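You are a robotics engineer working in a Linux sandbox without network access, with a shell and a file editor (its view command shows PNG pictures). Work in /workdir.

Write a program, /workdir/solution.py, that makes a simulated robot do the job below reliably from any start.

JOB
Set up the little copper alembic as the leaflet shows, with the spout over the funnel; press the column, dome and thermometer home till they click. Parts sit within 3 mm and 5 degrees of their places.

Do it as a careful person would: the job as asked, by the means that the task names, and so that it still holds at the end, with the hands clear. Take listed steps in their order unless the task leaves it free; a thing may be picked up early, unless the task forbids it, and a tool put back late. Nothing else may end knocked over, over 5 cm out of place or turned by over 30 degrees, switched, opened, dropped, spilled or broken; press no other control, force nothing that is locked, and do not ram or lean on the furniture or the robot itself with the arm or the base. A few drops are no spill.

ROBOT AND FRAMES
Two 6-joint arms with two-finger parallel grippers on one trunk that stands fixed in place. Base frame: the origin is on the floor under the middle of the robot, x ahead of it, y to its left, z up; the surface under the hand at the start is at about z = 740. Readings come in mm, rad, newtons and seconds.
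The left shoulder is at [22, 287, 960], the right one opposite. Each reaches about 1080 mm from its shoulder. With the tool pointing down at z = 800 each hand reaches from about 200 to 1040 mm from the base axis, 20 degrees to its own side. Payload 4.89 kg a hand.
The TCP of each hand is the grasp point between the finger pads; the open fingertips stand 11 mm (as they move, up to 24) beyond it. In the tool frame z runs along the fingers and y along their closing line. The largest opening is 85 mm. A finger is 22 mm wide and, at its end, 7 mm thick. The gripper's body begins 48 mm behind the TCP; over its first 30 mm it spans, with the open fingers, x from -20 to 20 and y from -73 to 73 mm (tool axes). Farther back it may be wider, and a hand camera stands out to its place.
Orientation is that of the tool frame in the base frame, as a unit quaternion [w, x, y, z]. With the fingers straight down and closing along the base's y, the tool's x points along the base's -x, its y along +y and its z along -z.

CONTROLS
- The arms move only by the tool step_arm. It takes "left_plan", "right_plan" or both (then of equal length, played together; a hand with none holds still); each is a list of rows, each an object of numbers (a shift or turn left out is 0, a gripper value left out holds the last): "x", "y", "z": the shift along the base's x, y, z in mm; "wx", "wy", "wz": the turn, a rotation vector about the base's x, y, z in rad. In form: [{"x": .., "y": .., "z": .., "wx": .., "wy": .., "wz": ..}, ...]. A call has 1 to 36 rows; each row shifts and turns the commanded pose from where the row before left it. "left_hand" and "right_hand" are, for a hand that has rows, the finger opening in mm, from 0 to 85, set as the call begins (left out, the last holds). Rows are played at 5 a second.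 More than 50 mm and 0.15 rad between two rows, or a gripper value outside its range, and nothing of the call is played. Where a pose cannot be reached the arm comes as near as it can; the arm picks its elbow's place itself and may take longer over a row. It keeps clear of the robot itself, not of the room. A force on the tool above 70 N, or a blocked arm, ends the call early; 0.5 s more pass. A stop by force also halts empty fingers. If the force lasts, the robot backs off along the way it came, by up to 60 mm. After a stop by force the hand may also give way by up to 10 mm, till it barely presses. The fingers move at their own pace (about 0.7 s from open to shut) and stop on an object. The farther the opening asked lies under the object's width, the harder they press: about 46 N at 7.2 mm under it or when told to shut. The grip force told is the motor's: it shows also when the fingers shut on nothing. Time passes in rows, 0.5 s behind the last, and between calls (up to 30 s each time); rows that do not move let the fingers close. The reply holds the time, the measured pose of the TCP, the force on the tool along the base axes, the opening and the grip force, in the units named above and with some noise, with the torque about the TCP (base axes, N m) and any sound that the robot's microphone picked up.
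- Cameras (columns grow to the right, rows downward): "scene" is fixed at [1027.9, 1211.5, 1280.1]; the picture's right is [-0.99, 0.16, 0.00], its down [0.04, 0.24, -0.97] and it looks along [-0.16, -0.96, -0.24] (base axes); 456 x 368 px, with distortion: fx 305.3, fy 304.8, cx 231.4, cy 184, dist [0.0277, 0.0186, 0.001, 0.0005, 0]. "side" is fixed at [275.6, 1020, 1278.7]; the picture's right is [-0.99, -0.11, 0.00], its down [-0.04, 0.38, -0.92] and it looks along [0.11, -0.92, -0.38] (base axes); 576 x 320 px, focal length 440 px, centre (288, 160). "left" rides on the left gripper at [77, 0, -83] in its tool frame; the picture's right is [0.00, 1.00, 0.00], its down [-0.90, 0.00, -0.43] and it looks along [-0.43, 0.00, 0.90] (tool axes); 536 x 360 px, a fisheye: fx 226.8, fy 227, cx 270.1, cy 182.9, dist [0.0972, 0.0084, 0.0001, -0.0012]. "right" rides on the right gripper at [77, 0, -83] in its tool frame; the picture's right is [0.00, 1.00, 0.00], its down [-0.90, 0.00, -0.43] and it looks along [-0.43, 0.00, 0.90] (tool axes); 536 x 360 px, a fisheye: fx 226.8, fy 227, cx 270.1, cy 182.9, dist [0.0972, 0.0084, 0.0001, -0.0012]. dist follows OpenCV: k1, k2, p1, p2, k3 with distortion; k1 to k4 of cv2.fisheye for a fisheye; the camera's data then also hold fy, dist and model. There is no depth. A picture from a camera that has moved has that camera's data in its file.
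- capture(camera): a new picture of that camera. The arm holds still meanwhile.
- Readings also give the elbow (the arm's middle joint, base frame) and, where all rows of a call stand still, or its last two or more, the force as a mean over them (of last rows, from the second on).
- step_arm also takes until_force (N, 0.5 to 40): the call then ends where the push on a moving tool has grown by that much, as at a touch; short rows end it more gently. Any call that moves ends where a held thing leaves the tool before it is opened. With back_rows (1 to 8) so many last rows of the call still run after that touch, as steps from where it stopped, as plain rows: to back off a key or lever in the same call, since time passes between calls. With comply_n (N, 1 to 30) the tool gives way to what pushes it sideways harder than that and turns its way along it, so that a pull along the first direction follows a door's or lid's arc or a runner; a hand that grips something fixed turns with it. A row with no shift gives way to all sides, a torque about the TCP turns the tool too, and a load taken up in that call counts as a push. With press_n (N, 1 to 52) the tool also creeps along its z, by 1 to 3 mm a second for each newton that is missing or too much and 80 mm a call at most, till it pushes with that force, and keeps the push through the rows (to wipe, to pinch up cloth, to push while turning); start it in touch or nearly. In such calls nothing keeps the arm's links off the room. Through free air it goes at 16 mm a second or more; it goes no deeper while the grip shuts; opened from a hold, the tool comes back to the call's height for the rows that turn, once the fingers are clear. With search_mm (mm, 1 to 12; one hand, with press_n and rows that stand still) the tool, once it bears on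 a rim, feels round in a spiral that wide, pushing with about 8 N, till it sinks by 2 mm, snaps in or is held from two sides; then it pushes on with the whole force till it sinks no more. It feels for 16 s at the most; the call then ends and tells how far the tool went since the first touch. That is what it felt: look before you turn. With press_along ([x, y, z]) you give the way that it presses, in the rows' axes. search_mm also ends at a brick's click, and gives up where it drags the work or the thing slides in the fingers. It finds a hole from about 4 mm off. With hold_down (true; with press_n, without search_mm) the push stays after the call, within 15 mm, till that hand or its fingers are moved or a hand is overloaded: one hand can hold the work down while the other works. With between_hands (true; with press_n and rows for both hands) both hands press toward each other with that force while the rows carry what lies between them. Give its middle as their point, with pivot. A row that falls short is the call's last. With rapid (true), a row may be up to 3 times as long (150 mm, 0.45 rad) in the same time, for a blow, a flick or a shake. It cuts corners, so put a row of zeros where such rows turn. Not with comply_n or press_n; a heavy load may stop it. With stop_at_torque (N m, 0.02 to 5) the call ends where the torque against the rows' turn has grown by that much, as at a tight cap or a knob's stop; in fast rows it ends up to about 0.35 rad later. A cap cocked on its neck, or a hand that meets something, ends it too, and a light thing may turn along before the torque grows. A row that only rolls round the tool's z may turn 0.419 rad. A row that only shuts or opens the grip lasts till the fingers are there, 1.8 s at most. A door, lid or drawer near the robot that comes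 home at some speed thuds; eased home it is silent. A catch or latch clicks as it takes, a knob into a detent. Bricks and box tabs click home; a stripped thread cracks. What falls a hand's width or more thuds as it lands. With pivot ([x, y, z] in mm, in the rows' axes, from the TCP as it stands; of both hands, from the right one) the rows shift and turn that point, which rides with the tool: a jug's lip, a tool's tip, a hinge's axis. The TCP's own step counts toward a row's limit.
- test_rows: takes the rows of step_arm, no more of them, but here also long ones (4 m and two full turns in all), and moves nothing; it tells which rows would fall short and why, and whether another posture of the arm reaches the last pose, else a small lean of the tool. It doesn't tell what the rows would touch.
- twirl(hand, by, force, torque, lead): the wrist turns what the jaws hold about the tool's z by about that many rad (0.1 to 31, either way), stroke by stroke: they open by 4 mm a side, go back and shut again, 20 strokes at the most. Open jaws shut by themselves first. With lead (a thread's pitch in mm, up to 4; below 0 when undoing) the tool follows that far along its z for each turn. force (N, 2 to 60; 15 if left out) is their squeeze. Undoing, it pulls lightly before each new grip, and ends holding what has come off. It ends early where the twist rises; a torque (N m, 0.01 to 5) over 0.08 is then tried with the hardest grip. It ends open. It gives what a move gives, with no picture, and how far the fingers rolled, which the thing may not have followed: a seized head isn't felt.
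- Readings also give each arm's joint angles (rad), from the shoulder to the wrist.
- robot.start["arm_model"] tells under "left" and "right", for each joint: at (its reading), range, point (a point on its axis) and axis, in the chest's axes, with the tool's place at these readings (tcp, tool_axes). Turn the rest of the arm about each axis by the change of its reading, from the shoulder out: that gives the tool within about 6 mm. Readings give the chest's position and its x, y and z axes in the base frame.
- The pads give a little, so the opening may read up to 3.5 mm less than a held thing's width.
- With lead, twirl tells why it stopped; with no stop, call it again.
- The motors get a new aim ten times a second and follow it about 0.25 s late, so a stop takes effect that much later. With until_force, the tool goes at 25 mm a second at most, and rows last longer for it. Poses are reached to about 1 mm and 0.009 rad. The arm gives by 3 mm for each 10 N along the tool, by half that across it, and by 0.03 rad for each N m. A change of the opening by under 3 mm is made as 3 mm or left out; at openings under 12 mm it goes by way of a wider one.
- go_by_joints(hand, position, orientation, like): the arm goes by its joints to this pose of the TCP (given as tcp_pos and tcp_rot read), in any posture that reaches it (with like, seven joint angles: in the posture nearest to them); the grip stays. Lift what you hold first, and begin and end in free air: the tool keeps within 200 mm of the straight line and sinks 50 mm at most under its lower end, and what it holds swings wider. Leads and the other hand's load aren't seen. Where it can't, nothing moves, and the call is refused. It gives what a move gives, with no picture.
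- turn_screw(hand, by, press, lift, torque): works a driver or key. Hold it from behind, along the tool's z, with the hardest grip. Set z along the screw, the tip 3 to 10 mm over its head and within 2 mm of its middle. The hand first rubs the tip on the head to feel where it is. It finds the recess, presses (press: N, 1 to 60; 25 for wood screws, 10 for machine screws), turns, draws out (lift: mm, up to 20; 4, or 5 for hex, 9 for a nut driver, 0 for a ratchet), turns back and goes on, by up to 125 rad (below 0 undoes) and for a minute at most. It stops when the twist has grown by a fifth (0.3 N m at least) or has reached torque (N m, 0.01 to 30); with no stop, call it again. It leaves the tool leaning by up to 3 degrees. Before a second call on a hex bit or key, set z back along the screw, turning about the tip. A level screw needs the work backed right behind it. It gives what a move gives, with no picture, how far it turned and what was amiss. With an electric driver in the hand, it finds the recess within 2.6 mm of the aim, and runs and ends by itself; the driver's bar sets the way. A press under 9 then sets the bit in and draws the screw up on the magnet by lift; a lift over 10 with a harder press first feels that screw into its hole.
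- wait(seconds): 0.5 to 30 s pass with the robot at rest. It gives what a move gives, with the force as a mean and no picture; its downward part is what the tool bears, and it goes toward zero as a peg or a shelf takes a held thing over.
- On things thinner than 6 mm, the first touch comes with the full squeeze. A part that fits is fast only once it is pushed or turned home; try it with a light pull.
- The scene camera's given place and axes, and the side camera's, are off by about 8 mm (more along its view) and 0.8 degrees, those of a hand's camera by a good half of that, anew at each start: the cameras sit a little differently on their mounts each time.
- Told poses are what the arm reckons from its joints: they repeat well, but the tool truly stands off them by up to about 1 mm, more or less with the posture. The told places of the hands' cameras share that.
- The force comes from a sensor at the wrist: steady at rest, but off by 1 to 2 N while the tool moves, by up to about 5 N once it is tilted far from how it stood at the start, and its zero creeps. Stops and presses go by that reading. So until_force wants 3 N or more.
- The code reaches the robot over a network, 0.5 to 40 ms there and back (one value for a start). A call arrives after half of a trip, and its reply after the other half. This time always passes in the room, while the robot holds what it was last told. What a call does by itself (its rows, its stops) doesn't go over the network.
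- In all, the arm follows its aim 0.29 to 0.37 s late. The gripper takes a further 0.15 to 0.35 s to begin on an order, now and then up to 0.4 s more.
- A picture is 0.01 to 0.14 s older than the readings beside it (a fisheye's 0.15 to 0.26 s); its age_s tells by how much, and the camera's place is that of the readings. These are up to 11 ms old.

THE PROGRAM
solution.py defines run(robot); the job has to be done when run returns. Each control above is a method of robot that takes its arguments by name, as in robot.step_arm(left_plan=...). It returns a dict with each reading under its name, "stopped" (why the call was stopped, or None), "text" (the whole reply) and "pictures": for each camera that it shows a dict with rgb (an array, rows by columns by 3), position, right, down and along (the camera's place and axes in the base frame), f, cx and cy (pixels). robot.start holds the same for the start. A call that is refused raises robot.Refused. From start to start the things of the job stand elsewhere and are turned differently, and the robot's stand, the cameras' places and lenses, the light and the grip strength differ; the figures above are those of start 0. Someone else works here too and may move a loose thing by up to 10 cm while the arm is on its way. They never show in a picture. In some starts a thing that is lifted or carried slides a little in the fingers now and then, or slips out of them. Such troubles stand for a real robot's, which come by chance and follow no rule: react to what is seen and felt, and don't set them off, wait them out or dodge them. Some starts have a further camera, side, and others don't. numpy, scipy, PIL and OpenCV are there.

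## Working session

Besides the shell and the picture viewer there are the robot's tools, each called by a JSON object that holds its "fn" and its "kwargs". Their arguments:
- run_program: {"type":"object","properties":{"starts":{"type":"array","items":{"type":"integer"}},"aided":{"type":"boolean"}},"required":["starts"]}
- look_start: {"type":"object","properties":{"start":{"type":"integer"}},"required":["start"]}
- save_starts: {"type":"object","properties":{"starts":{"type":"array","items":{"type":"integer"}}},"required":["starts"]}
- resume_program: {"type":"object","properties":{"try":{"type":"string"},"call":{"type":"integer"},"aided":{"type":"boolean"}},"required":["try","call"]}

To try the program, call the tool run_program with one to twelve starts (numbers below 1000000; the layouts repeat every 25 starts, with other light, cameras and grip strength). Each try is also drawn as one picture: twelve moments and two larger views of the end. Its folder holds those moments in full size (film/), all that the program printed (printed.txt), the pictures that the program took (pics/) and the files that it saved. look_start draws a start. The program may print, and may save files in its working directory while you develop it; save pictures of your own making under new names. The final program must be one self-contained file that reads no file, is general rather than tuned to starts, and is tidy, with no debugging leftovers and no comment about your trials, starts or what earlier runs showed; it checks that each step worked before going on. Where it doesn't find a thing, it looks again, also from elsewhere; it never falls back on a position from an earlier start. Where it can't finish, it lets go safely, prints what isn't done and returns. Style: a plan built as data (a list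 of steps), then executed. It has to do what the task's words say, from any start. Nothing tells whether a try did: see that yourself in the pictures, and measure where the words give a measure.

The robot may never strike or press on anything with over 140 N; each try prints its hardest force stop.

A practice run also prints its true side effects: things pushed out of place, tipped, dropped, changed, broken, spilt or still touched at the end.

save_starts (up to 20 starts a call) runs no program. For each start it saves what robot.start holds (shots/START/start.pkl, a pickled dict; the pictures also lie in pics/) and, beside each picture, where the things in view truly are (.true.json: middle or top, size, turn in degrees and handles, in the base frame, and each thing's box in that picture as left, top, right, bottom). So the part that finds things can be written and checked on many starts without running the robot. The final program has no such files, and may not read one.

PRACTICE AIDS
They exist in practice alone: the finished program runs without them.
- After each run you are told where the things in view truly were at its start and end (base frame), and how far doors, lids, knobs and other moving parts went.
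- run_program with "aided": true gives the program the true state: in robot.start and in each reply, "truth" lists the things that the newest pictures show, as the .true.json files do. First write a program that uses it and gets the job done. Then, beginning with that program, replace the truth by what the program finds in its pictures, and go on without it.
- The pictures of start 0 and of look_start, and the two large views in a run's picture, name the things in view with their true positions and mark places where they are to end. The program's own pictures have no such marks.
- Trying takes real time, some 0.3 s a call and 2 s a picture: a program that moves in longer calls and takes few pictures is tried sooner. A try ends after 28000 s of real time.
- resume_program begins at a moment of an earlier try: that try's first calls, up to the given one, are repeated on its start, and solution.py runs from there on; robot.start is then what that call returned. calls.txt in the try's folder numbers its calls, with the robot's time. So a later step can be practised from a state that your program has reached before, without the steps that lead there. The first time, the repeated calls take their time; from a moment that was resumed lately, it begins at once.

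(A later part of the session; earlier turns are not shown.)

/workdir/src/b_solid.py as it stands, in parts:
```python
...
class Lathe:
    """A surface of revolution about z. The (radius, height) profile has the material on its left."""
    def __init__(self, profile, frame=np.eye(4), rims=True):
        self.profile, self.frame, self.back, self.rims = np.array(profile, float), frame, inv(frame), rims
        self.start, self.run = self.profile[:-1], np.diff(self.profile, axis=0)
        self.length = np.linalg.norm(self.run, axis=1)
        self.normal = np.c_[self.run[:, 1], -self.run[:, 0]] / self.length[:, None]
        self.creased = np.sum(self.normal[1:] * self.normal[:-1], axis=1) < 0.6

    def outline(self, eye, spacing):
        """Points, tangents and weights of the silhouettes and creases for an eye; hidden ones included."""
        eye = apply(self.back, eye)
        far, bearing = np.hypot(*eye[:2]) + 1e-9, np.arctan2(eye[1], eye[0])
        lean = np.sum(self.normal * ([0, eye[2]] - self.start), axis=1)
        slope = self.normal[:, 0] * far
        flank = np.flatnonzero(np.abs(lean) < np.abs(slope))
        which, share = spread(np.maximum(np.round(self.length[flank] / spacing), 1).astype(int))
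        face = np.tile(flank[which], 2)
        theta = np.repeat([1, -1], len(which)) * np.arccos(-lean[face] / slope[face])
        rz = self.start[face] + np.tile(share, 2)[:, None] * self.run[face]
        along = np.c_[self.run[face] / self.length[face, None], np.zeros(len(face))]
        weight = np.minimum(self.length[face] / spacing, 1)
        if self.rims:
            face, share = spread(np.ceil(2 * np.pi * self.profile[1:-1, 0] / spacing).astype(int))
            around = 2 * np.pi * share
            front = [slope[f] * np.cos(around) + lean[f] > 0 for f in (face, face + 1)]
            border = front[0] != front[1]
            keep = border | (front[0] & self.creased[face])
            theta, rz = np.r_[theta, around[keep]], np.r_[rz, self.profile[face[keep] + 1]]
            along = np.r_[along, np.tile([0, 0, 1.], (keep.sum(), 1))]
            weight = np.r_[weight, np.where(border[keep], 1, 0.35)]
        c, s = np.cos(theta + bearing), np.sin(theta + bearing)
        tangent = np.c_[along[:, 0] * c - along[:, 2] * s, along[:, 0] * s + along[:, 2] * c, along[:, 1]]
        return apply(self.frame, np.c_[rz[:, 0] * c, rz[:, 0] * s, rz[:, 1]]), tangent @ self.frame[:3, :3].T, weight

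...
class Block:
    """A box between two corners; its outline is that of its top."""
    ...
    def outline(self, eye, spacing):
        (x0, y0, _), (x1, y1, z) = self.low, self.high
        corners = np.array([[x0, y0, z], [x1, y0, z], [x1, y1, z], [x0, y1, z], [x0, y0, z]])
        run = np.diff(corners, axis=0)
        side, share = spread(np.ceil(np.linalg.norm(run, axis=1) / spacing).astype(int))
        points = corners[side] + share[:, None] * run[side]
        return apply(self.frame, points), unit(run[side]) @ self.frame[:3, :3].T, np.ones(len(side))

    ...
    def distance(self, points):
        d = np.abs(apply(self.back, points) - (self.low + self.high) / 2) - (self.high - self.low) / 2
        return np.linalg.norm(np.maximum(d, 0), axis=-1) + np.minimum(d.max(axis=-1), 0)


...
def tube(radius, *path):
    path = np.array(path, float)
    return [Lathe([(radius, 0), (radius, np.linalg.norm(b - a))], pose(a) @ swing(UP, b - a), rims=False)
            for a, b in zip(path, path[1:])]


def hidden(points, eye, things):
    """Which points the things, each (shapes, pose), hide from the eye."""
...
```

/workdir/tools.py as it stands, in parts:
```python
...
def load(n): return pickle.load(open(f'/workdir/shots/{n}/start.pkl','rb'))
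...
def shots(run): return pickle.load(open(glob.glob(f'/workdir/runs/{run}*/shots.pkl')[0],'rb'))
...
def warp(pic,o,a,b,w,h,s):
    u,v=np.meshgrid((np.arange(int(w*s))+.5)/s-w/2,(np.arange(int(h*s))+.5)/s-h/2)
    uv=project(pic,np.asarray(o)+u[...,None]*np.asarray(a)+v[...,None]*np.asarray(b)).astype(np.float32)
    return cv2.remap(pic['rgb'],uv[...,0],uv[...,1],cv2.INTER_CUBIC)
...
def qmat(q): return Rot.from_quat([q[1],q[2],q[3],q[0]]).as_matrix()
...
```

View /workdir/tmp/a.png

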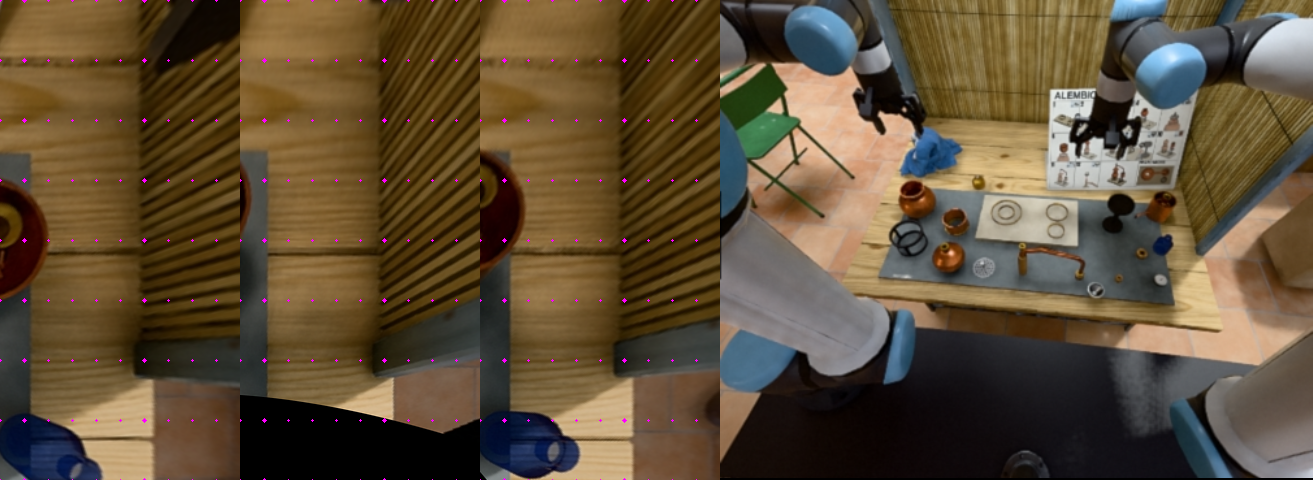

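```bash
cd /workdir
cat > src/a_geom.py <<'E'
"""Sets up the little copper alembic. Lengths are in mm, forces in N, poses are 4 x 4 matrices."""
import itertools
from dataclasses import dataclass
from functools import cached_property

import cv2
import numpy as np
from scipy.sparse.csgraph import shortest_path
from scipy.spatial import cKDTree
from scipy.spatial.transform import Rotation

# ---------------------------------------------------------------- poses

EX, EY, UP = np.eye(3)


def dot(a, b):
    return np.sum(a * b, axis=-1)


def norm(v):
    return np.linalg.norm(v, axis=-1)


def unit(v):
    return v / (norm(v)[..., None] + 1e-12)


def angle(a, b):
    return np.degrees(np.arccos(np.clip(dot(unit(a), unit(b)), -1, 1)))


def pose(position=(0, 0, 0), rotation=np.eye(3)):
    T = np.eye(4)
    T[:3, :3], T[:3, 3] = rotation, position
    return T


def turn(axis, degrees):
    return pose(rotation=Rotation.from_rotvec(np.radians(degrees) * axis).as_matrix())


def swing(a, b):
    """The shortest turn that takes direction a to direction b."""
    axis = np.cross(a, b)
    return turn(unit(axis if norm(axis) > 1e-9 else np.cross(a, [.6, .8, .1])), angle(a, b))


def inv(T):
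    return pose(-T[:3, :3].T @ T[:3, 3], T[:3, :3].T)


def apply(T, points):
    """Points moved by a pose, or by each of a stack of poses."""
    moved = np.asarray(points, float) @ np.swapaxes(T[..., :3, :3], -1, -2)
    return moved + (T[:3, 3] if T.ndim == 2 else T[:, None, :3, 3])


def raised(T, height):
    return pose(height * UP) @ T


def backed(T, distance):
    return T @ pose(-distance * UP)


def nudged(T, step):
    """T shifted by step[:3] and turned about its origin by the rotation vector step[3:]."""
    return pose(T[:3, 3] + step[:3], Rotation.from_rotvec(step[3:]).as_matrix() @ T[:3, :3])


def difference(T, origin):
    """The step by which origin has to be nudged to become T."""
    return np.r_[T[:3, 3] - origin[:3, 3], Rotation.from_matrix(T[:3, :3] @ origin[:3, :3].T).as_rotvec()]
E
python3 - <<'E'
s=open('/workdir/src/b_solid.py').read()
s=s.replace("np.linalg.norm(self.run, axis=1)","norm(self.run)").replace("np.sum(self.normal[1:] * self.normal[:-1], axis=1)","dot(self.normal[1:], self.normal[:-1])")
s=s.replace("np.sum(self.normal * ([0, eye[2]] - self.start), axis=1)","dot(self.normal, [0, eye[2]] - self.start)").replace("np.linalg.norm(run, axis=1)","norm(run)").replace("np.linalg.norm(np.maximum(d, 0), axis=-1)","norm(np.maximum(d, 0))").replace("np.linalg.norm(b - a)","norm(b - a)")
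open('/workdir/src/b_solid.py','w').write(s)
E
cat > src/c_kit.py <<'E'


# ---------------------------------------------------------------- the kit and the plan

DOWN = pose(rotation=np.diag([-1., 1, -1]))


def fingertip(gap):
    """How far the fingertips stand beyond the TCP at an opening."""
    return 11 + 57 * (np.sqrt(1 - (0.643 - (85 - gap) / 114) ** 2) - 0.766)


@dataclass(eq=False)
class Grip:
    """A round stretch of a part, so wide, that the fingertips pass by `reach` when they hold it at `point`."""
    point: tuple
    width: float
    reach: float
    frame: object = None
    dislike: float = 0
    slants: tuple = tuple(range(-165, 181, 15))

    @property
    def opening(self):
        return min(self.width + 24, 85)

    @cached_property
    def grasps(self):
        """Tool poses in the part's frame, by slant and by bearing."""
        frame = np.eye(4) if self.frame is None else self.frame
        return np.array([[frame @ turn(UP, bearing) @ pose(self.point) @ turn(EY, slant)
                          @ backed(DOWN, fingertip(self.width) - self.reach)
                          for bearing in range(0, 360, 15)] for slant in self.slants])


@dataclass(eq=False)
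class Part:
    """A loose part. A keyed one is not the same all round; `rests` are the tilts at which it can lie."""
    name: str
    colour: str
    shapes: list
    grips: list
    rests: tuple = (90,)
    keyed: bool = False

    @cached_property
    def skin(self):
        return np.concatenate([shape.skin(4) for shape in self.shapes])

    @cached_property
    def hull(self):
        return np.concatenate([shape.skin(10) for shape in self.shapes])

    @cached_property
    def middle(self):
        return (self.skin.min(axis=0) + self.skin.max(axis=0)) / 2

    @cached_property
    def radius(self):
        return norm(self.skin - self.middle).max()


BURNER = Part("burner", "brass", [Lathe([
    (0, 0), (22, 0), (22, 21), (18, 26), (4.5, 29), (4.5, 36), (2.8, 36), (2.8, 42), (0, 42)])],
    [Grip((0, 0, 16), 44, 5)])
TRIVET = Part("trivet", "iron", [
    Lathe([(42, 0), (44, 0), (44, 9), (40, 9), (40, 0), (42, 0)]),
    Lathe([(42, 52), (46, 52), (46, 62), (38.5, 62), (38.5, 52), (42, 52)])],
    [Grip((0, 42, 57), 7, 10)])
POT = Part("pot", "copper", [Lathe([
    (0, 0), (36, 0), (48, 10), (55, 24), (56, 34), (54, 47), (47, 61), (36, 70), (36, 90), (32, 90), (32, 72),
    (29, 72), (29, 68), (45, 58), (53, 34), (35, 3), (0, 3)])],
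    [Grip((0, 0, 80), 72, 8)])
SIEVE = Part("sieve", "white", [Lathe([
    (0, 0), (31, 0), (31, 3), (3, 3), (3, 24), (6.8, 28), (6.8, 34), (3, 38), (0, 38)])],
    [Grip((0, 0, 31), 13.5, 9)])
COLUMN = Part("column", "copper", [Lathe([
    (29.5, 0), (31, 0), (31, 12), (37, 12), (37, 15), (35, 15), (35, 52), (32.5, 52), (32.5, 15), (28, 15), (28, 0),
    (29.5, 0)])],
    [Grip((0, 0, 36), 70, 14)])
DOME = Part("dome", "copper", [Lathe([
    (0, 40), (28, 20), (28, 0), (31, 0), (31, 12), (37, 12), (42, 20), (45, 30), (44, 42), (37, 53), (24, 62), (10, 70),
    (10, 87), (7, 87), (7, 60), (0, 60)])],
    [Grip((0, 0, 79), 20.5, 7)])
FLASK = Part("flask", "blue", [Lathe([
    (0, 0), (22, 0), (22, 36), (10, 50), (10, 62), (7.5, 62), (7.5, 50), (0, 50)])],
    [Grip((0, 0, 27), 43.5, 10)])
STAND = Part("stand", "iron", [Lathe([
    (0, 0), (30, 0), (30, 9), (7.5, 9), (7.5, 96), (37, 96), (37, 106), (34, 106), (34, 101), (0, 101)])],
    [Grip((0, 0, 101), 74, 12)])
FUNNEL = Part("funnel", "steel", [Lathe([
    (0, 0), (5.5, 0), (5.5, 12), (7, 12), (20.5, 26), (20.5, 36), (18, 36), (18, 27), (4, 13), (0, 13)])],
    [Grip((0, 0, 31), 41, 7)])
COOLER = Part("cooler", "copper", [
    Lathe([(0, 0), (33, 0), (33, 72), (30.5, 72), (30.5, 4), (10, 4), (10, 85), (7, 85), (7, 70), (0, 70)]),
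    *tube(3, (-33, 0, 22), (-66, 0, 20), (-70, 0, 10))],
    [Grip((0, 0, 60), 66, 12)], keyed=True)
NECK = Part("swan neck", "copper", [
    Lathe([(0, 0), (5.2, 0), (5.2, 14), (8.5, 14), (8.5, 22), (6, 22), (6, 48), (7, 48), (7, 62), (3, 62), (3, 50),
           (0, 50)]),
    Lathe([(0, 0), (5.2, 0), (5.2, 14), (8.5, 14), (8.5, 22), (6, 22)], pose((155.7, 0, -74))),
    *tube(6, (6, 0, 35.3), (32, 0, 42.4), (56, 0, 46), (128, 0, 25.4), (143, 0, 18.7), (153, 0, 4.3), (155.7, 0, -5),
          (155.7, 0, -52))],
    [Grip((0, 0, 0), 11.6, 10, pose((50, 0, 45)) @ turn(EY, 90))], keyed=True)
THERMOMETER = Part("thermometer", "white", [Lathe([
    (0, 0), (1.3, 0), (2.2, 2), (2.2, 17), (16, 17), (16, 29), (0, 29)])],
    [Grip((0, 0, 23), 32, 6)])


@dataclass(eq=False)
class Step:
    """Seat a part at a place in the frame of the part that carries it, or of the slab; it goes `depth` in."""
    part: Part
    on: object
    at: tuple
    depth: float
    click: bool = False
    second: object = None


PLAN = [
    Step(BURNER, None, (15, 70, 0), 7),
    Step(TRIVET, None, (15, 70, 0), 7),
    Step(POT, TRIVET, (0, 0, 58), 4),
    Step(SIEVE, POT, (0, 0, 72), 18),
    Step(COLUMN, POT, (0, 0, 78), 12, click=True),
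    Step(DOME, COLUMN, (0, 0, 40), 12, click=True),
    Step(FLASK, None, (-40, -85, 0), 7),
    Step(STAND, None, (30, -85, 0), 7),
    Step(FUNNEL, FLASK, (0, 0, 50), 12),
    Step(COOLER, STAND, (0, 0, 101), 5),
    Step(NECK, DOME, (0, 0, 73), 14, second=COOLER),
    Step(THERMOMETER, NECK, (0, 0, 45), 17, click=True),
]

# The workplace, in the frame of the slab's top: x away from the robot, y to its left.
SLAB = Block((-85, -150, -22), (85, 150, 0))
BOARD = Block((-225, -400, -32), (115, 400, -22))
TABLE = Block((-270, -520, -200), (545, 520, -32))
SCREENS = [Block((-68, -700, -200), (700, -490, 1200)), Block((530, -700, -200), (700, 560, 1200)),
           Block((-100, -700, 850), (700, 560, 1200))]
SHIRT = Block((160, 275, -32), (390, 500, 90))
RINGS = [(15, 70, 44.7), (15, 70, 22.7), (30, -85, 30.7), (-40, -85, 22.7)]
FITTINGS = [Lathe([(r + 3, -1), (r + 3, 7), (r, 7), (r, -1)], pose((x, y, 0))) for x, y, r in RINGS] + [
    Lathe([(r, -22), (r, top), (r - 6, top), (r - 6, -22)], pose((x, y, 0)))
    for x, y, r, top in [(-85, -330, 14.5, -6), (-170, -260, 9.5, -4), (-170, 0, 11.5, 68), (-170, -156, 11.5, -6)]]
LEAFLET = Block((-153, -210, -60), (153, 210, 0), pose((-19, 0, 132)) @ turn(EY, -60))
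ROBOT_BED = [Block((-400, -620, 0), (175, 620, 800)), Block((-400, -80, 0), (20, 80, 2000))]
E
cat > src/d_arm.py <<'E'


# ---------------------------------------------------------------- the arms and their room

SHOULDER = np.array([60, -420, 960.])
JOINT_LOW, JOINT_HIGH = np.array([-2.0, -1.6, 0.35, -1.1, 0.4, -3.0]), np.array([2.0, 1.9, 2.72, 4.7, 2.74, 3.0])
JOINT_WEIGHT = np.array([500, 500, 350, 250, 250, 70.])
TRAVEL_MARGIN, WORK_MARGIN = 10, 2


def gripper_balls(gap):
    """The gripper and its camera as balls (x, y, z, radius) in the tool frame; the first 20 are the pads."""
    tip, y = fingertip(gap), gap / 2
    pad = [(x, y + r, tip - z, r) for z, r, xs in [(3.5, 3.5, (-8, 0, 8)), (10, 4.5, (-7, 0, 7)), (19, 6.5, (-5, 5)),
                                                   (30, 6.5, (-5, 5))] for x in xs]
    links = [(x, y + out, tip - z, r) for out, z, r in [(15, 42, 13), (22, 58, 15)] for x in (-6, 6)]
    links += [(0, 50, -55, 21), (0, 48, -75, 22), (0, 22, -70, 24)]
    body = [(0, 0, -68, 22), (0, 0, -105, 40), (0, 0, -140, 44), (-38, 0, -100, 25), (48, 0, -104, 24),
            (80, 0, -98, 32)]
    flip = [1, -1, 1, 1]
    return np.r_[pad, np.multiply(pad, flip), links, np.multiply(links, flip), body]


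class Arm:
    """Kinematics of one arm; the left one is the mirror image of the right one."""

    def __init__(self, side):
        self.flip = np.array([1, -1 if side == "left" else 1, 1, 1.])
        self.home = self.solve(pose(np.array([250, -330, 1290]) * self.flip[:3]) @ DOWN)

    def solve(self, T):
        """Joint angles for tool poses; NaN where they are out of reach."""
        T = T * self.flip * self.flip[:, None]
        x, a = T[..., :3, 0], T[..., :3, 2]
        wrist = T[..., :3, 3] - 242 * a - SHOULDER
        with np.errstate(invalid="ignore"):
            pan = np.arctan2(wrist[..., 1], wrist[..., 0]) - np.arcsin(134 / norm(wrist[..., :2]))
            u = np.stack([np.cos(pan), np.sin(pan), 0 * pan], axis=-1)
            pitch = np.arctan2(-dot(a, u), -a[..., 2])
            d = np.cos(pitch)[..., None] * u - np.sin(pitch)[..., None] * UP
            out, up = dot(wrist - 100 * d, u), (wrist - 100 * d)[..., 2]
            bend = np.arccos((out ** 2 + up ** 2 - 425 ** 2 - 392 ** 2) / (2 * 425 * 392))
            lift = np.arctan2(out, up) - np.arctan2(392 * np.sin(bend), 425 + 392 * np.cos(bend))
            q = np.stack([pan, lift, bend, lift + bend - pitch, np.arccos(dot(a, np.cross(UP, u))),
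                          np.arctan2(dot(np.cross(x, d), a), -dot(d, x))], axis=-1)
        return q

    def pose(self, q):
        """Tool poses, and the links as balls (centres, radii), for a stack of joint angles."""
        pan, lift, bend, wrist, yaw, roll = (q[:, k, None] for k in range(6))
        u = np.cos(pan) * EX + np.sin(pan) * EY
        n, pitch = np.cross(UP, u), lift + bend - wrist
        upper, fore = (np.sin(t) * u + np.cos(t) * UP for t in (lift, lift + bend))
        d = np.cos(pitch) * u - np.sin(pitch) * UP
        a = np.cos(yaw) * n - np.sin(yaw) * (np.cos(pitch) * UP + np.sin(pitch) * u)
        x = -d * np.cos(roll) + np.cross(d, a) * np.sin(roll)
        elbow = SHOULDER + 7 * n + 425 * upper
        cuff = elbow + 392 * fore
        knuckle = cuff + 127 * n + 100 * d
        T = np.tile(np.eye(4), (len(q), 1, 1))
        T[:, :3] = np.stack([x, np.cross(a, x), a, knuckle + 242 * a], axis=-1)
        balls = [(SHOULDER + s * n, 72) for s in (0, 80, 150)] + [(SHOULDER - 100 * UP + 0 * n, 85)]
        balls += [(SHOULDER + 138 * n + s * upper, 62) for s in range(70, 400, 55)]
        balls += [(elbow + s * n, 68) for s in (0, 70, 140)] + [(elbow + s * fore, 50) for s in range(60, 380, 42)]
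        balls += [(cuff + s * n, 50) for s in (-20, 20, 60, 100)]
        balls += [(knuckle - s * d, 50) for s in (110, 70, 35)] + [(knuckle + s * a, 50) for s in (-20, 20, 60)]
        centres, radii = zip(*balls)
        return T * self.flip * self.flip[:, None], np.stack(centres, axis=1) * self.flip[:3], np.array(radii)


class Room:
    """What one arm has to keep clear of, with its fingers at an opening and perhaps a load (points, tool frame)."""

    def __init__(self, arm, gap, blocks, clouds, load=None):
        self.arm, self.blocks, self.clouds = arm, blocks, clouds
        self.balls = gripper_balls(gap)
        if load is not None:
            self.balls = np.r_[self.balls, np.c_[load, np.zeros(len(load))]]

    def clearance(self, q):
        """The least distance to anything, up to 30, for each of a stack of joint angles; -1 if they are no posture."""
        result = np.full(len(q), -1.)
        valid = ((q > JOINT_LOW) & (q < JOINT_HIGH)).all(axis=1)
        if valid.any():
            T, links, radii = self.arm.pose(q[valid])
            tool = apply(T, self.balls[:, :3])
            own = norm(tool[:, 20:40, None] - links[:, None, :20]) - self.balls[20:40, 3, None] - radii[:20]
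            centres, radii = np.concatenate([links[:, 4:], tool], axis=1), np.r_[radii[4:], self.balls[:, 3]]
            apart = np.min([block.distance(centres) for block in self.blocks], axis=0)
            for tree, thickness in self.clouds:
                apart = np.minimum(apart, tree.query(centres, distance_upper_bound=thickness + 90, eps=.05)[0] - thickness)
            result[valid] = np.minimum(np.minimum((apart - radii).min(axis=1), own.min(axis=(1, 2)) - 15), 30)
        return result

    def clearance_at(self, T):
        return self.clearance(self.arm.solve(T.reshape(-1, 4, 4)))

    def route(self, start, goal):
        """A short chain of postures from start to goal with free straight legs between them, or None."""
        ends = np.array([start, goal])
        margin = min(TRAVEL_MARGIN, self.clearance(ends).min()) - 1
        first, last = self.arm.pose(ends)[0]
        between = self.arm.pose(np.linspace(start, goal, 5))[0]
        above = [raised(T, h) for T in between for h in (30, 60, 100, 160, 240, 340)]
        above += [raised(T, max(first[2, 3], last[2, 3]) - T[2, 3] + h) for T in (first, last) for h in (0, 30)]
        above += [pose((-100, 0, h)) @ T for T in between for h in (40, 140)]
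        detours = np.linspace(start, goal, 60) + np.random.default_rng(0).normal(size=(60, 6)) * 130 / JOINT_WEIGHT
        nodes = np.r_[self.arm.solve(np.array(above)), detours, [self.arm.home]]
        nodes = np.r_[ends, nodes[self.clearance(nodes) > TRAVEL_MARGIN]]
        length = norm((nodes[:, None] - nodes) * JOINT_WEIGHT)
        cost, free = length + 30, set()
        for _ in range(400):
            before = shortest_path(cost, indices=1, return_predecessors=True)[1]
            if before[0] < 0:
                break
            chain = [0]
            while chain[-1] != 1:
                chain.append(before[chain[-1]])
            for a, b in zip(chain, chain[1:]):
                if (a, b) not in free:
                    if self.clearance(np.linspace(nodes[a], nodes[b], int(length[a, b] / 12) + 3)).min() < margin:
                        cost[a, b] = cost[b, a] = np.inf
                        break
                    free.add((a, b))
            else:
                return nodes[chain]
        return None
E
python3 - <<'E'
import sys,time
for f in 'a_geom b_solid c_kit d_arm'.split(): exec(open(f'/workdir/src/{f}.py').read())
g=dict(globals()); exec(open('/workdir/xlib.py').read(),g); exec(open('/workdir/xk.py').read(),g)
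for h in('left','right'):
    A=Arm(h); print(A.home)
    T=pose((500,100,900))@turn(UP,50)@turn(EY,20)@DOWN
    q=A.solve(T); print(q-g['ik'](h,T[:3,3],T[:3,:3]), abs(A.pose(q[None])[0][0]-T).max())
    print(len(gripper_balls(40)),A.pose(q[None])[2], A.pose(A.home[None])[1][0][[10,12,21,-1]].round())
print([(p.part.name,len(p.part.skin),len(p.part.hull)) for p in PLAN])
E
```

```text
[-0.24870999 -0.64155527  1.5805834   0.93902813  1.57079633 -0.24870999]
[ 0.00000000e+00  0.00000000e+00  0.00000000e+00  0.00000000e+00
  0.00000000e+00 -2.22044605e-16] 3.410605131648481e-13
40 [72 72 72 85 62 62 62 62 62 62 68 68 68 50 50 50 50 50 50 50 50 50 50 50
 50 50 50 50 50 50 50] [[-185.  351. 1300.]
 [-150.  215. 1300.]
 [ 117.  448. 1532.]
 [ 250.  330. 1472.]]
[-0.24870999 -0.64155527  1.5805834   0.93902813  1.57079633 -0.24870999]
[ 0.0000000e+00  0.0000000e+00 -4.4408921e-16 -4.4408921e-16
  0.0000000e+00  0.0000000e+00] 1.1368683772161603e-13
40 [72 72 72 85 62 62 62 62 62 62 68 68 68 50 50 50 50 50 50 50 50 50 50 50
 50 50 50 50 50 50 50] [[-185. -351. 1300.]
 [-150. -215. 1300.]
 [ 117. -448. 1532.]
 [ 250. -330. 1472.]]
[('burner', 614, 153), ('trivet', 2066, 594), ('pot', 5434, 1276), ('sieve', 665, 173), ('column', 2473, 646), ('dome', 2774, 693), ('flask', 787, 186), ('stand', 1996, 430), ('funnel', 630, 155), ('cooler', 2975, 621), ('swan neck', 1222, 309), ('thermometer', 276, 81)]
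```

```bash
cd /workdir; sed -i 's/np.array(\[250, -330, 1290\])/np.array([290, -380, 1260])/' src/d_arm.py
cat > src/e_view.py <<'E'


# ---------------------------------------------------------------- measuring in pictures


def camera_axes(picture):
    return Rotation.from_matrix(np.array([picture[k] for k in ("right", "down", "along")]).T).as_matrix()


def finger_blocks(gap):
    """What the gripper hides from its own camera."""
    tip, y = fingertip(gap), gap / 2
    return [Block((-21, -75, -100), (21, 75, -46))] + [block for s in (1, -1) for block in (
        Block((-12.5, s * (y - 1), tip + 1.5), (12.5, s * (y + 14), tip - 40)),
        Block((-20, s * (y - 6), tip - 36), (20, s * (y + 38), -50)))]


class View:
    """One picture of a hand's fisheye camera."""

    def __init__(self, picture, hand):
        self.hand, self.tool = hand, hand.tool
        self.rgb = np.asarray(picture["rgb"], np.float32)
        self.focal, self.centre = np.array([picture["f"], picture["fy"]]), np.array([picture["cx"], picture["cy"]])
        self.distortion = np.r_[picture["dist"][::-1], 1]
        axes = camera_axes(picture)
        self.told = pose(hand.tool[:3, 3] + axes @ hand.lever, axes)
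        self.fingers = (finger_blocks(hand.gap), hand.tool)

    @property
    def pose(self):
        return self.told @ self.hand.mount

    @property
    def eye(self):
        return self.pose[:3, 3]

    def project(self, points):
        p = apply(inv(self.pose), points)
        r = np.hypot(p[..., 0], p[..., 1]) + 1e-9
        theta = np.minimum(np.arctan2(r, p[..., 2]), 1.5)
        return self.centre + self.focal * p[..., :2] * (theta * np.polyval(self.distortion, theta ** 2) / r)[..., None]

    def inside(self, uv):
        height, width = self.rgb.shape[:2]
        return ((uv > 3) & (uv < [width - 4, height - 4])).all(axis=-1) & (norm(uv - self.centre) < 0.5 * width)

    def sees(self, points, others):
        seen = self.inside(self.project(points))
        seen[seen] = ~hidden(points[seen], self.eye, [self.fingers, *others])
        return seen

    def trace(self, shapes, T, others=(), pixels=3.5):
        """The visible outline of shapes at a pose: its points, their pixels, its normals in the picture, weights."""
        eye = apply(inv(T), self.eye)
        spacing = pixels * norm(eye) / self.focal[0]
        points, tangents, weight = (np.concatenate(a) for a in zip(*(s.outline(eye, spacing) for s in shapes)))
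        points, tangents = apply(T, points), tangents @ T[:3, :3].T
        seen = self.sees(points, [(shapes, T), *others])
        points, uv = points[seen], self.project(points[seen])
        return points, uv, unit(self.project(points + 0.1 * tangents[seen]) - uv)[:, ::-1] * [1, -1], weight[seen]

    def slope(self, points, uv, normal):
        """By how many pixels points move along the normals for each mm along x, y and z."""
        return dot(self.project(points + 0.1 * np.eye(3)[:, None]) - uv, normal).T / 0.1

    def edges(self, uv, normal, reach, warm=False):
        """How far along the normals edges lie, within about `reach` pixels, and how surely. With warm, only edges
        count whose inner side is the more yellow."""
        if not len(uv):
            return np.zeros(0), np.zeros(0)
        steps = np.arange(-np.ceil(3.3 * reach) - 2, np.ceil(3.3 * reach) + 2.1) * 0.75
        line, aside = uv[:, None] + steps[:, None] * normal[:, None], normal[:, None, ::-1] * [0.9, -0.9]
        colour = sum(sample(self.rgb, line + k * aside) for k in (-1, 0, 1)) / 3
        change = norm(colour[:, 2:] - colour[:, :-2])
        a, b, c = change[:, :-2], change[:, 1:-1], change[:, 2:]
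        peak = (b > a) & (b >= c)
        offset = steps[2:-2] + 0.375 * np.where(peak, (a - c) / (a - 2 * b + c - 1e-6), 0)
        contrast = b / (colour[:, 2:-2].mean(axis=2) + 40)
        share = peak * contrast ** 2 / (contrast ** 2 + 0.15 ** 2) * np.exp(-0.5 * (offset / reach) ** 2)
        if warm:
            warmth = (colour[..., 0] - colour[..., 2]) / (colour[..., 0] + colour[..., 2] + 10)
            share = share * (warmth[:, :-4] - warmth[:, 4:] > 0.02)
        total = share.sum(axis=1)
        return (share * offset).sum(axis=1) / (total + 1e-6), total / (total + 0.2)


def sample(image, uv):
    return cv2.remap(image, uv.astype(np.float32), None, cv2.INTER_LINEAR, borderMode=cv2.BORDER_REPLICATE)


COARSE, FINE = (4, 4, 3, 3, 2, 2, 1.4, 1.4, 1, 1, 0.7, 0.7), (2, 1.4, 1.4, 1, 1, 0.7, 0.7, 0.7)


def fit(shapes, T, views, others=(), reaches=COARSE, stiffness=np.zeros((6, 6))):
    """The pose near T at which the outline of shapes lies on edges in all views; stiffness ties it to T."""
    start = T
    for reach in reaches:
        normal_matrix = stiffness + np.diag([.03, .03, .03, 300, 300, 300])
        pull = stiffness @ difference(start, T)
        for view in views:
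            points, uv, normal, weight = view.trace(shapes, T, others)
            offset, trust = view.edges(uv, normal, reach)
            slope = view.slope(points, uv, normal)
            rows = np.c_[slope, np.cross(points - T[:3, 3], slope)]
            weighted = rows.T * (weight * trust / (1 + (offset / reach) ** 2))
            normal_matrix, pull = normal_matrix + weighted @ rows, pull + weighted @ offset
        T = nudged(T, np.linalg.solve(normal_matrix, pull))
    return T


def support(shapes, T, views, others=()):
    """The share of the visible outline that lies on edges, and how many pixels of outline are visible."""
    found = total = 0
    for view in views:
        _, uv, normal, weight = view.trace(shapes, T, others)
        found, total = found + weight @ view.edges(uv, normal, 0.6)[1], total + weight.sum()
    return found / (total + 3), 3.5 * total


def slab_marks(view, slab):
    """The outline of the slab's top and of its rings, with normals that point away from stone and brass."""
    around = np.radians(np.arange(0, 360, 7.5))
    radial = np.c_[np.cos(around), np.sin(around), 0 * around]
    corners = np.array([[[x, y, z] + (r + out) * radial for x, y, r in RINGS]
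                        for out, z in [(0.2, 0), (0, 7.3), (2.1, 7.3), (2.9, 0)]]).reshape(4, -1, 3)
    rim, along, _ = Block(-np.array([84, 149, 1]), (84, 149, 0)).outline(None, 6)
    along = np.r_[np.tile(np.cross(UP, radial), (len(RINGS), 1)), along] @ slab[:3, :3].T
    corners, rim = apply(slab, corners), apply(slab, rim)
    base = np.r_[corners[0], rim]
    normal = unit(view.project(base + 0.1 * along) - view.project(base))[:, ::-1] * [1, -1]
    each = np.arange(corners.shape[1])
    across = dot(view.project(corners), normal[each])
    outward = np.sign(dot(view.project(1.01 * rim - 0.01 * slab[:3, 3]) - view.project(rim), normal[len(each):]))
    points = np.r_[corners[across.argmax(axis=0), each], corners[across.argmin(axis=0), each], rim]
    normal = np.r_[normal[each], -normal[each], normal[len(each):] * outward[:, None]]
    return points, normal, np.arange(len(points)) >= 2 * len(each)


def calibrate(slab, views, hands):
    """Finds where the slab lies and how the cameras sit on their mounts. Returns the slab's pose and the share of
    its marks that are seen where they should be."""
    for reach in (9, 9, 7, 7, 5, 5, 4, 4, 3, 3, 2, 2, 2, 1.4, 1.4, 1, 1, 1, 0.7, 0.7, 0.7):
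        stiffness = np.r_[[1e-3, 1e-3, 1e-3, 1], np.tile([.01, .01, .005, 3e3, 3e3, 3e3], len(hands))]
        normal_matrix = np.diag(stiffness)
        pull = -stiffness * np.r_[np.zeros(4), np.ravel([difference(hand.mount, np.eye(4)) for hand in hands])]
        trusts = []
        for view in views:
            points, normal, on_rim = slab_marks(view, slab)
            use = view.sees(points, []) & (on_rim | (reach < 4))
            points, normal, uv = points[use], normal[use], view.project(points[use])
            offset, trust = view.edges(uv, normal, reach, warm=True)
            slope = view.slope(points, uv, normal)
            rows = np.zeros((len(uv), len(pull)))
            rows[:, :4] = np.c_[slope, np.cross(points - slab[:3, 3], slope)[:, 2]]
            if view.hand in hands:
                k, axes = 4 + 6 * hands.index(view.hand), view.told[:3, :3]
                rows[:, k:k + 6] = -np.c_[slope @ axes, np.cross(points - view.eye, slope) @ axes]
            weighted = rows.T * (trust / (1 + (offset / reach) ** 2))
            normal_matrix, pull = normal_matrix + weighted @ rows, pull + weighted @ offset
            trusts.append(trust)
        step = np.linalg.solve(normal_matrix, pull)
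        slab = nudged(slab, np.r_[step[:3], 0, 0, step[3]])
        for hand, change in zip(hands, step[4:].reshape(-1, 6)):
            hand.mount = nudged(hand.mount, change)
    return slab, np.mean(np.concatenate(trusts + [[0]]))


def find_slab(views):
    """Lays the pictures flat and looks for the pale slab on the grey board on the wooden table."""
    cell, half = 8, 100
    grid = np.stack(np.meshgrid(*[cell * np.arange(-half, half + 1.)] * 2, [0.], indexing="ij"), axis=-1)[:, :, 0]
    centre = np.array([600, 0, 760])
    kinds, count = 0, 1e-3
    for view in views:
        seen = view.sees((grid + centre).reshape(-1, 3), []).reshape(grid.shape[:2])
        r, g, b = np.moveaxis(np.log(sample(cv2.blur(view.rgb, (3, 3)), view.project(grid + centre)) + 8), -1, 0)
        level = np.median(g[seen]) if seen.any() else 0
        board, wood = (r - b < 0.1) & (r - b > -0.5), r - b > 0.36
        kinds = kinds + np.dstack([board, wood, ~wood & (r - b > 0) & (g > level)]) * seen[..., None]
        count = count + seen[..., None]
    kinds = (kinds / count).astype(np.float32)
    window = grid[half - 70:half + 71, half - 70:half + 71]
    padded, best = np.pad(kinds, ((70, 70), (70, 70), (0, 0))), (-np.inf, None)
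    for heading in range(-80, 81, 2):
        local = apply(turn(UP, -heading), window)
        slab, board = SLAB.distance(local - 10 * UP) < 0, BOARD.distance(local - 27 * UP) < 0
        around = (BOARD.distance(local - 27 * UP) < 45) & ~board
        template = np.dstack([1. * board - 2. * slab - around, around - 1. * board, 3. * slab - 0.5 * board])
        score = cv2.matchTemplate(padded, template.astype(np.float32), cv2.TM_CCORR)
        if score.max() > best[0]:
            place = grid[np.unravel_index(score.argmax(), score.shape)] + centre + 12 * UP
            best = score.max(), pose(place) @ turn(UP, heading)
    return best[1]
E
cat > dev.py <<'E'
import sys,time; sys.path.insert(0,'/workdir')
from tools import *
import tools
for f in sorted(glob.glob('/workdir/src/*.py')): exec(compile(open(f).read(),f,'exec'))
np.set_printoptions(precision=2,suppress=True,linewidth=170)
class FakeHand:
    def __init__(s,side,start):
        s.side=side; s.mount=np.eye(4); s.set(start); p=start['pictures'][side]; s.lever=camera_axes(p).T@(p['position']-s.tool[:3,3]); s.gain=np.ones(3)
    def set(s,r): s.tool=pose(r[s.side+'_tcp_pos'],qmat(r[s.side+'_tcp_rot'])); s.gap=r[s.side+'_finger_gap']
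def oldviews(run,n):
    st=load(n); H={h:FakeHand(h,st) for h in('left','right')}; V=[]
    for p in shots(run):
        h=H[p['cam']]; h.set(p['read']); v=View(p,h); v.tag=p['tag']; v.pic=p
        v.tools={k:pose(p['read'][k+'_tcp_pos'],qmat(p['read'][k+'_tcp_rot'])) for k in H}; v.gaps={k:p['read'][k+'_finger_gap'] for k in H}; V.append(v)
    o,R=board(n); slab=pose(o+R@[55,0,0]+[0,0,772],R)
    slab,q=calibrate(slab,[v for v in V if v.tag=='cal'],list(H.values()))
    return V,slab,q
def draw(v,uv,box=None,n=420,extra=None,gamma=.7):
    if box is None:
        c=(uv.min(0)+uv.max(0))/2; r=(uv.max(0)-uv.min(0)).max()/2*1.15+4
    else: c,r=np.array(box[:2]),box[2]
    s=n/(2*r); M=np.array([[s,0,n/2-s*c[0]],[0,s,n/2-s*c[1]]])
    im=cv2.warpAffine(v.rgb,M,(n,n),flags=cv2.INTER_CUBIC); im=(255*np.clip(im/255,0,1)**gamma).astype(np.uint8)
    for U,col in((uv,(0,255,0)),(extra,(255,0,255))):
        if U is not None:
            for q in U@M[:,:2].T+M[:,2]: cv2.circle(im,(int(q[0]*8),int(q[1]*8)),7,col,-1,cv2.LINE_AA,3)
    return im
def over(part,T,v,n=300,others=()):
    uv=v.trace(part.shapes,T,others)[1]; a=v.project(apply(T,part.hull)); c=(a.min(0)+a.max(0))/2
    return draw(v,uv,(*c,(a.max(0)-a.min(0)).max()*.58+4),n)
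def aspic(v): return dict(v.pic,position=v.eye,right=v.pose[:3,0],down=v.pose[:3,1],along=v.pose[:3,2])
def planeview(v,o,a,w,h,s,gamma=.7):
    "vertical plane through o (bottom middle) along a"
    o=np.array(o,float); im=warp(aspic(v),o+[0,0,h/2-10],a,[0,0,-1.],w,h,s); im=(255*(im/255.)**gamma).astype(np.uint8)
    for x in range(-int(w/2)//10*10+10,int(w/2),10):
        for z in range(0,h-10,10): cv2.circle(im,(int((x+w/2)*s),int((h-10-z)*s)),1,(0,255,255) if x%50 and z%50 else (255,0,0),-1)
    return im
E
python3 - <<'E'
from dev import *
for n in range(30):
    st=load(n); V=[View(st['pictures'][h],FakeHand(h,st)) for h in('left','right')]
    t=time.time(); S=find_slab(V); o,R=board(n); true=pose(o+R@[55,0,0]+[0,0,772],R)
    d=difference(S,true); S2,q=calibrate(S,V,[]); e=difference(S2,true)
    print(n,d[:3],np.degrees(d[5]).round(1),e[:3],np.degrees(e[5]).round(1),round(q,2),round(time.time()-t,1))
for run,n in(('006',8),('007',25)):
    t=time.time(); V,slab,q=oldviews(run,n); print(slab[:3,3],q,time.time()-t,[difference(v.hand.mount,np.eye(4))*[1,1,1,57,57,57] for v in(V[0],V[7])])
E
```

```text
0 [3. 2. 0.] 2.0 [ 1.84  0.13 -5.67] 1.0 0.53 2.3
1 [-1. -2.  0.] -2.0 [-4.7  -1.77  0.52] -0.1 0.61 2.3
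2 [-3.  0.  0.] -2.0 [-0.72  5.65  4.9 ] -0.9 0.58 2.3
3 [-5.  6.  0.] 0.0 [-0.94 -2.72 -4.85] 0.2 0.63 1.8
4 [-5. -2.  0.] 0.0 [-7.57 -2.21  7.49] -0.1 0.5 1.8
5 [-3.  0.  0.] 0.0 [ 3.88 -3.92  1.29] -0.3 0.53 2.3
6 [-3. -4.  0.] 0.0 [-3.6   0.89 -0.67] 0.2 0.42 2.4
7 [-3. -2.  0.] 0.0 [ 1.84 -2.04 -6.06] 0.1 0.72 2.4
8 [-3.  4.  0.] 0.0 [1.04 1.24 1.95] -0.3 0.68 2.1
9 [ 3. -2.  0.] 0.0 [-7.89  2.14 -1.14] -0.3 0.41 2.1
10 [-3.  0.  0.] -2.0 [-3.43 -2.11 -9.18] 0.3 0.54 2.1
11 [ 1. -6.  0.] -2.0 [-1.47 -3.52  0.34] 0.2 0.65 2.0
12 [ 8.11 -5.89  0.  ] -1.0 [ 8.13 -0.24 -4.3 ] -0.1 0.66 2.0
13 [-5.  2.  0.] 2.0 [-3.53  1.73 -1.5 ] 0.3 0.6 1.8
14 [-3. -8.  0.] -2.0 [-0.94 -7.09  2.53] 0.5 0.6 2.2
15 [  3. -10.   0.] 2.0 [  3.08 -11.42   4.78] 0.6 0.55 2.2
16 [-3.  0.  0.] 2.0 [-2.33  1.99  4.18] 0.6 0.6 2.2
17 [-5. -2.  0.] 0.0 [ 3.85 -8.77 -3.08] 0.0 0.47 2.2
18 [ 5. -8.  0.] -2.0 [ 1.01 -2.6  -4.92] 0.4 0.53 2.3
19 [-3.  0.  0.] 0.0 [-2.17 -0.43 -0.19] -0.2 0.58 1.7
20 [  1. -10.   0.] -2.0 [-0.83 -1.2   3.13] -2.4 0.39 1.7
21 [-1. -2.  0.] -2.0 [-2.83  1.36 -3.34] 0.3 0.5 2.3
22 [ 3. -2.  0.] 2.0 [-4.74  3.05 -0.13] -0.1 0.45 2.3
23 [-3. -2.  0.] 0.0 [ 4.02 -2.36 -1.67] 0.4 0.67 1.9
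24 [-5. -2.  0.] 0.0 [ -4.49  -1.67 -10.42] 0.7 0.58 1.9
25 [-5.  2.  0.] 2.0 [-2.89 -5.79  3.63] 0.3 0.6 1.9
26 [-1. -2.  0.] 2.0 [  0.81  -4.03 -10.8 ] 0.0 0.69 2.1
27 [-3.  0.  0.] 0.0 [-4.32 -1.65  0.53] 0.9 0.55 2.3
28 [-5.  6.  0.] 0.0 [-4.32  5.65 -4.35] 0.5 0.58 2.2
29 [-5. -2.  0.] 0.0 [-1.32 -3.74  8.11] -0.3 0.48 2.2
[474.61 -99.93 771.45] 0.7448001663271951 1.7011041641235352 [array([ 1.47,  0.1 , -3.75, -0.33,  0.3 ,  0.31]), array([ -1.83,  -2.44, -10.37,   0.01,  -0.23,   0.45])]
[525.25 -50.34 771.63] 0.7695532572486268 1.655031442642212 [array([-0.56,  0.65,  5.55, -0.31,  0.27,  0.89]), array([ 0.33,  7.48,  0.26,  0.5 , -0.02, -0.33])]
```

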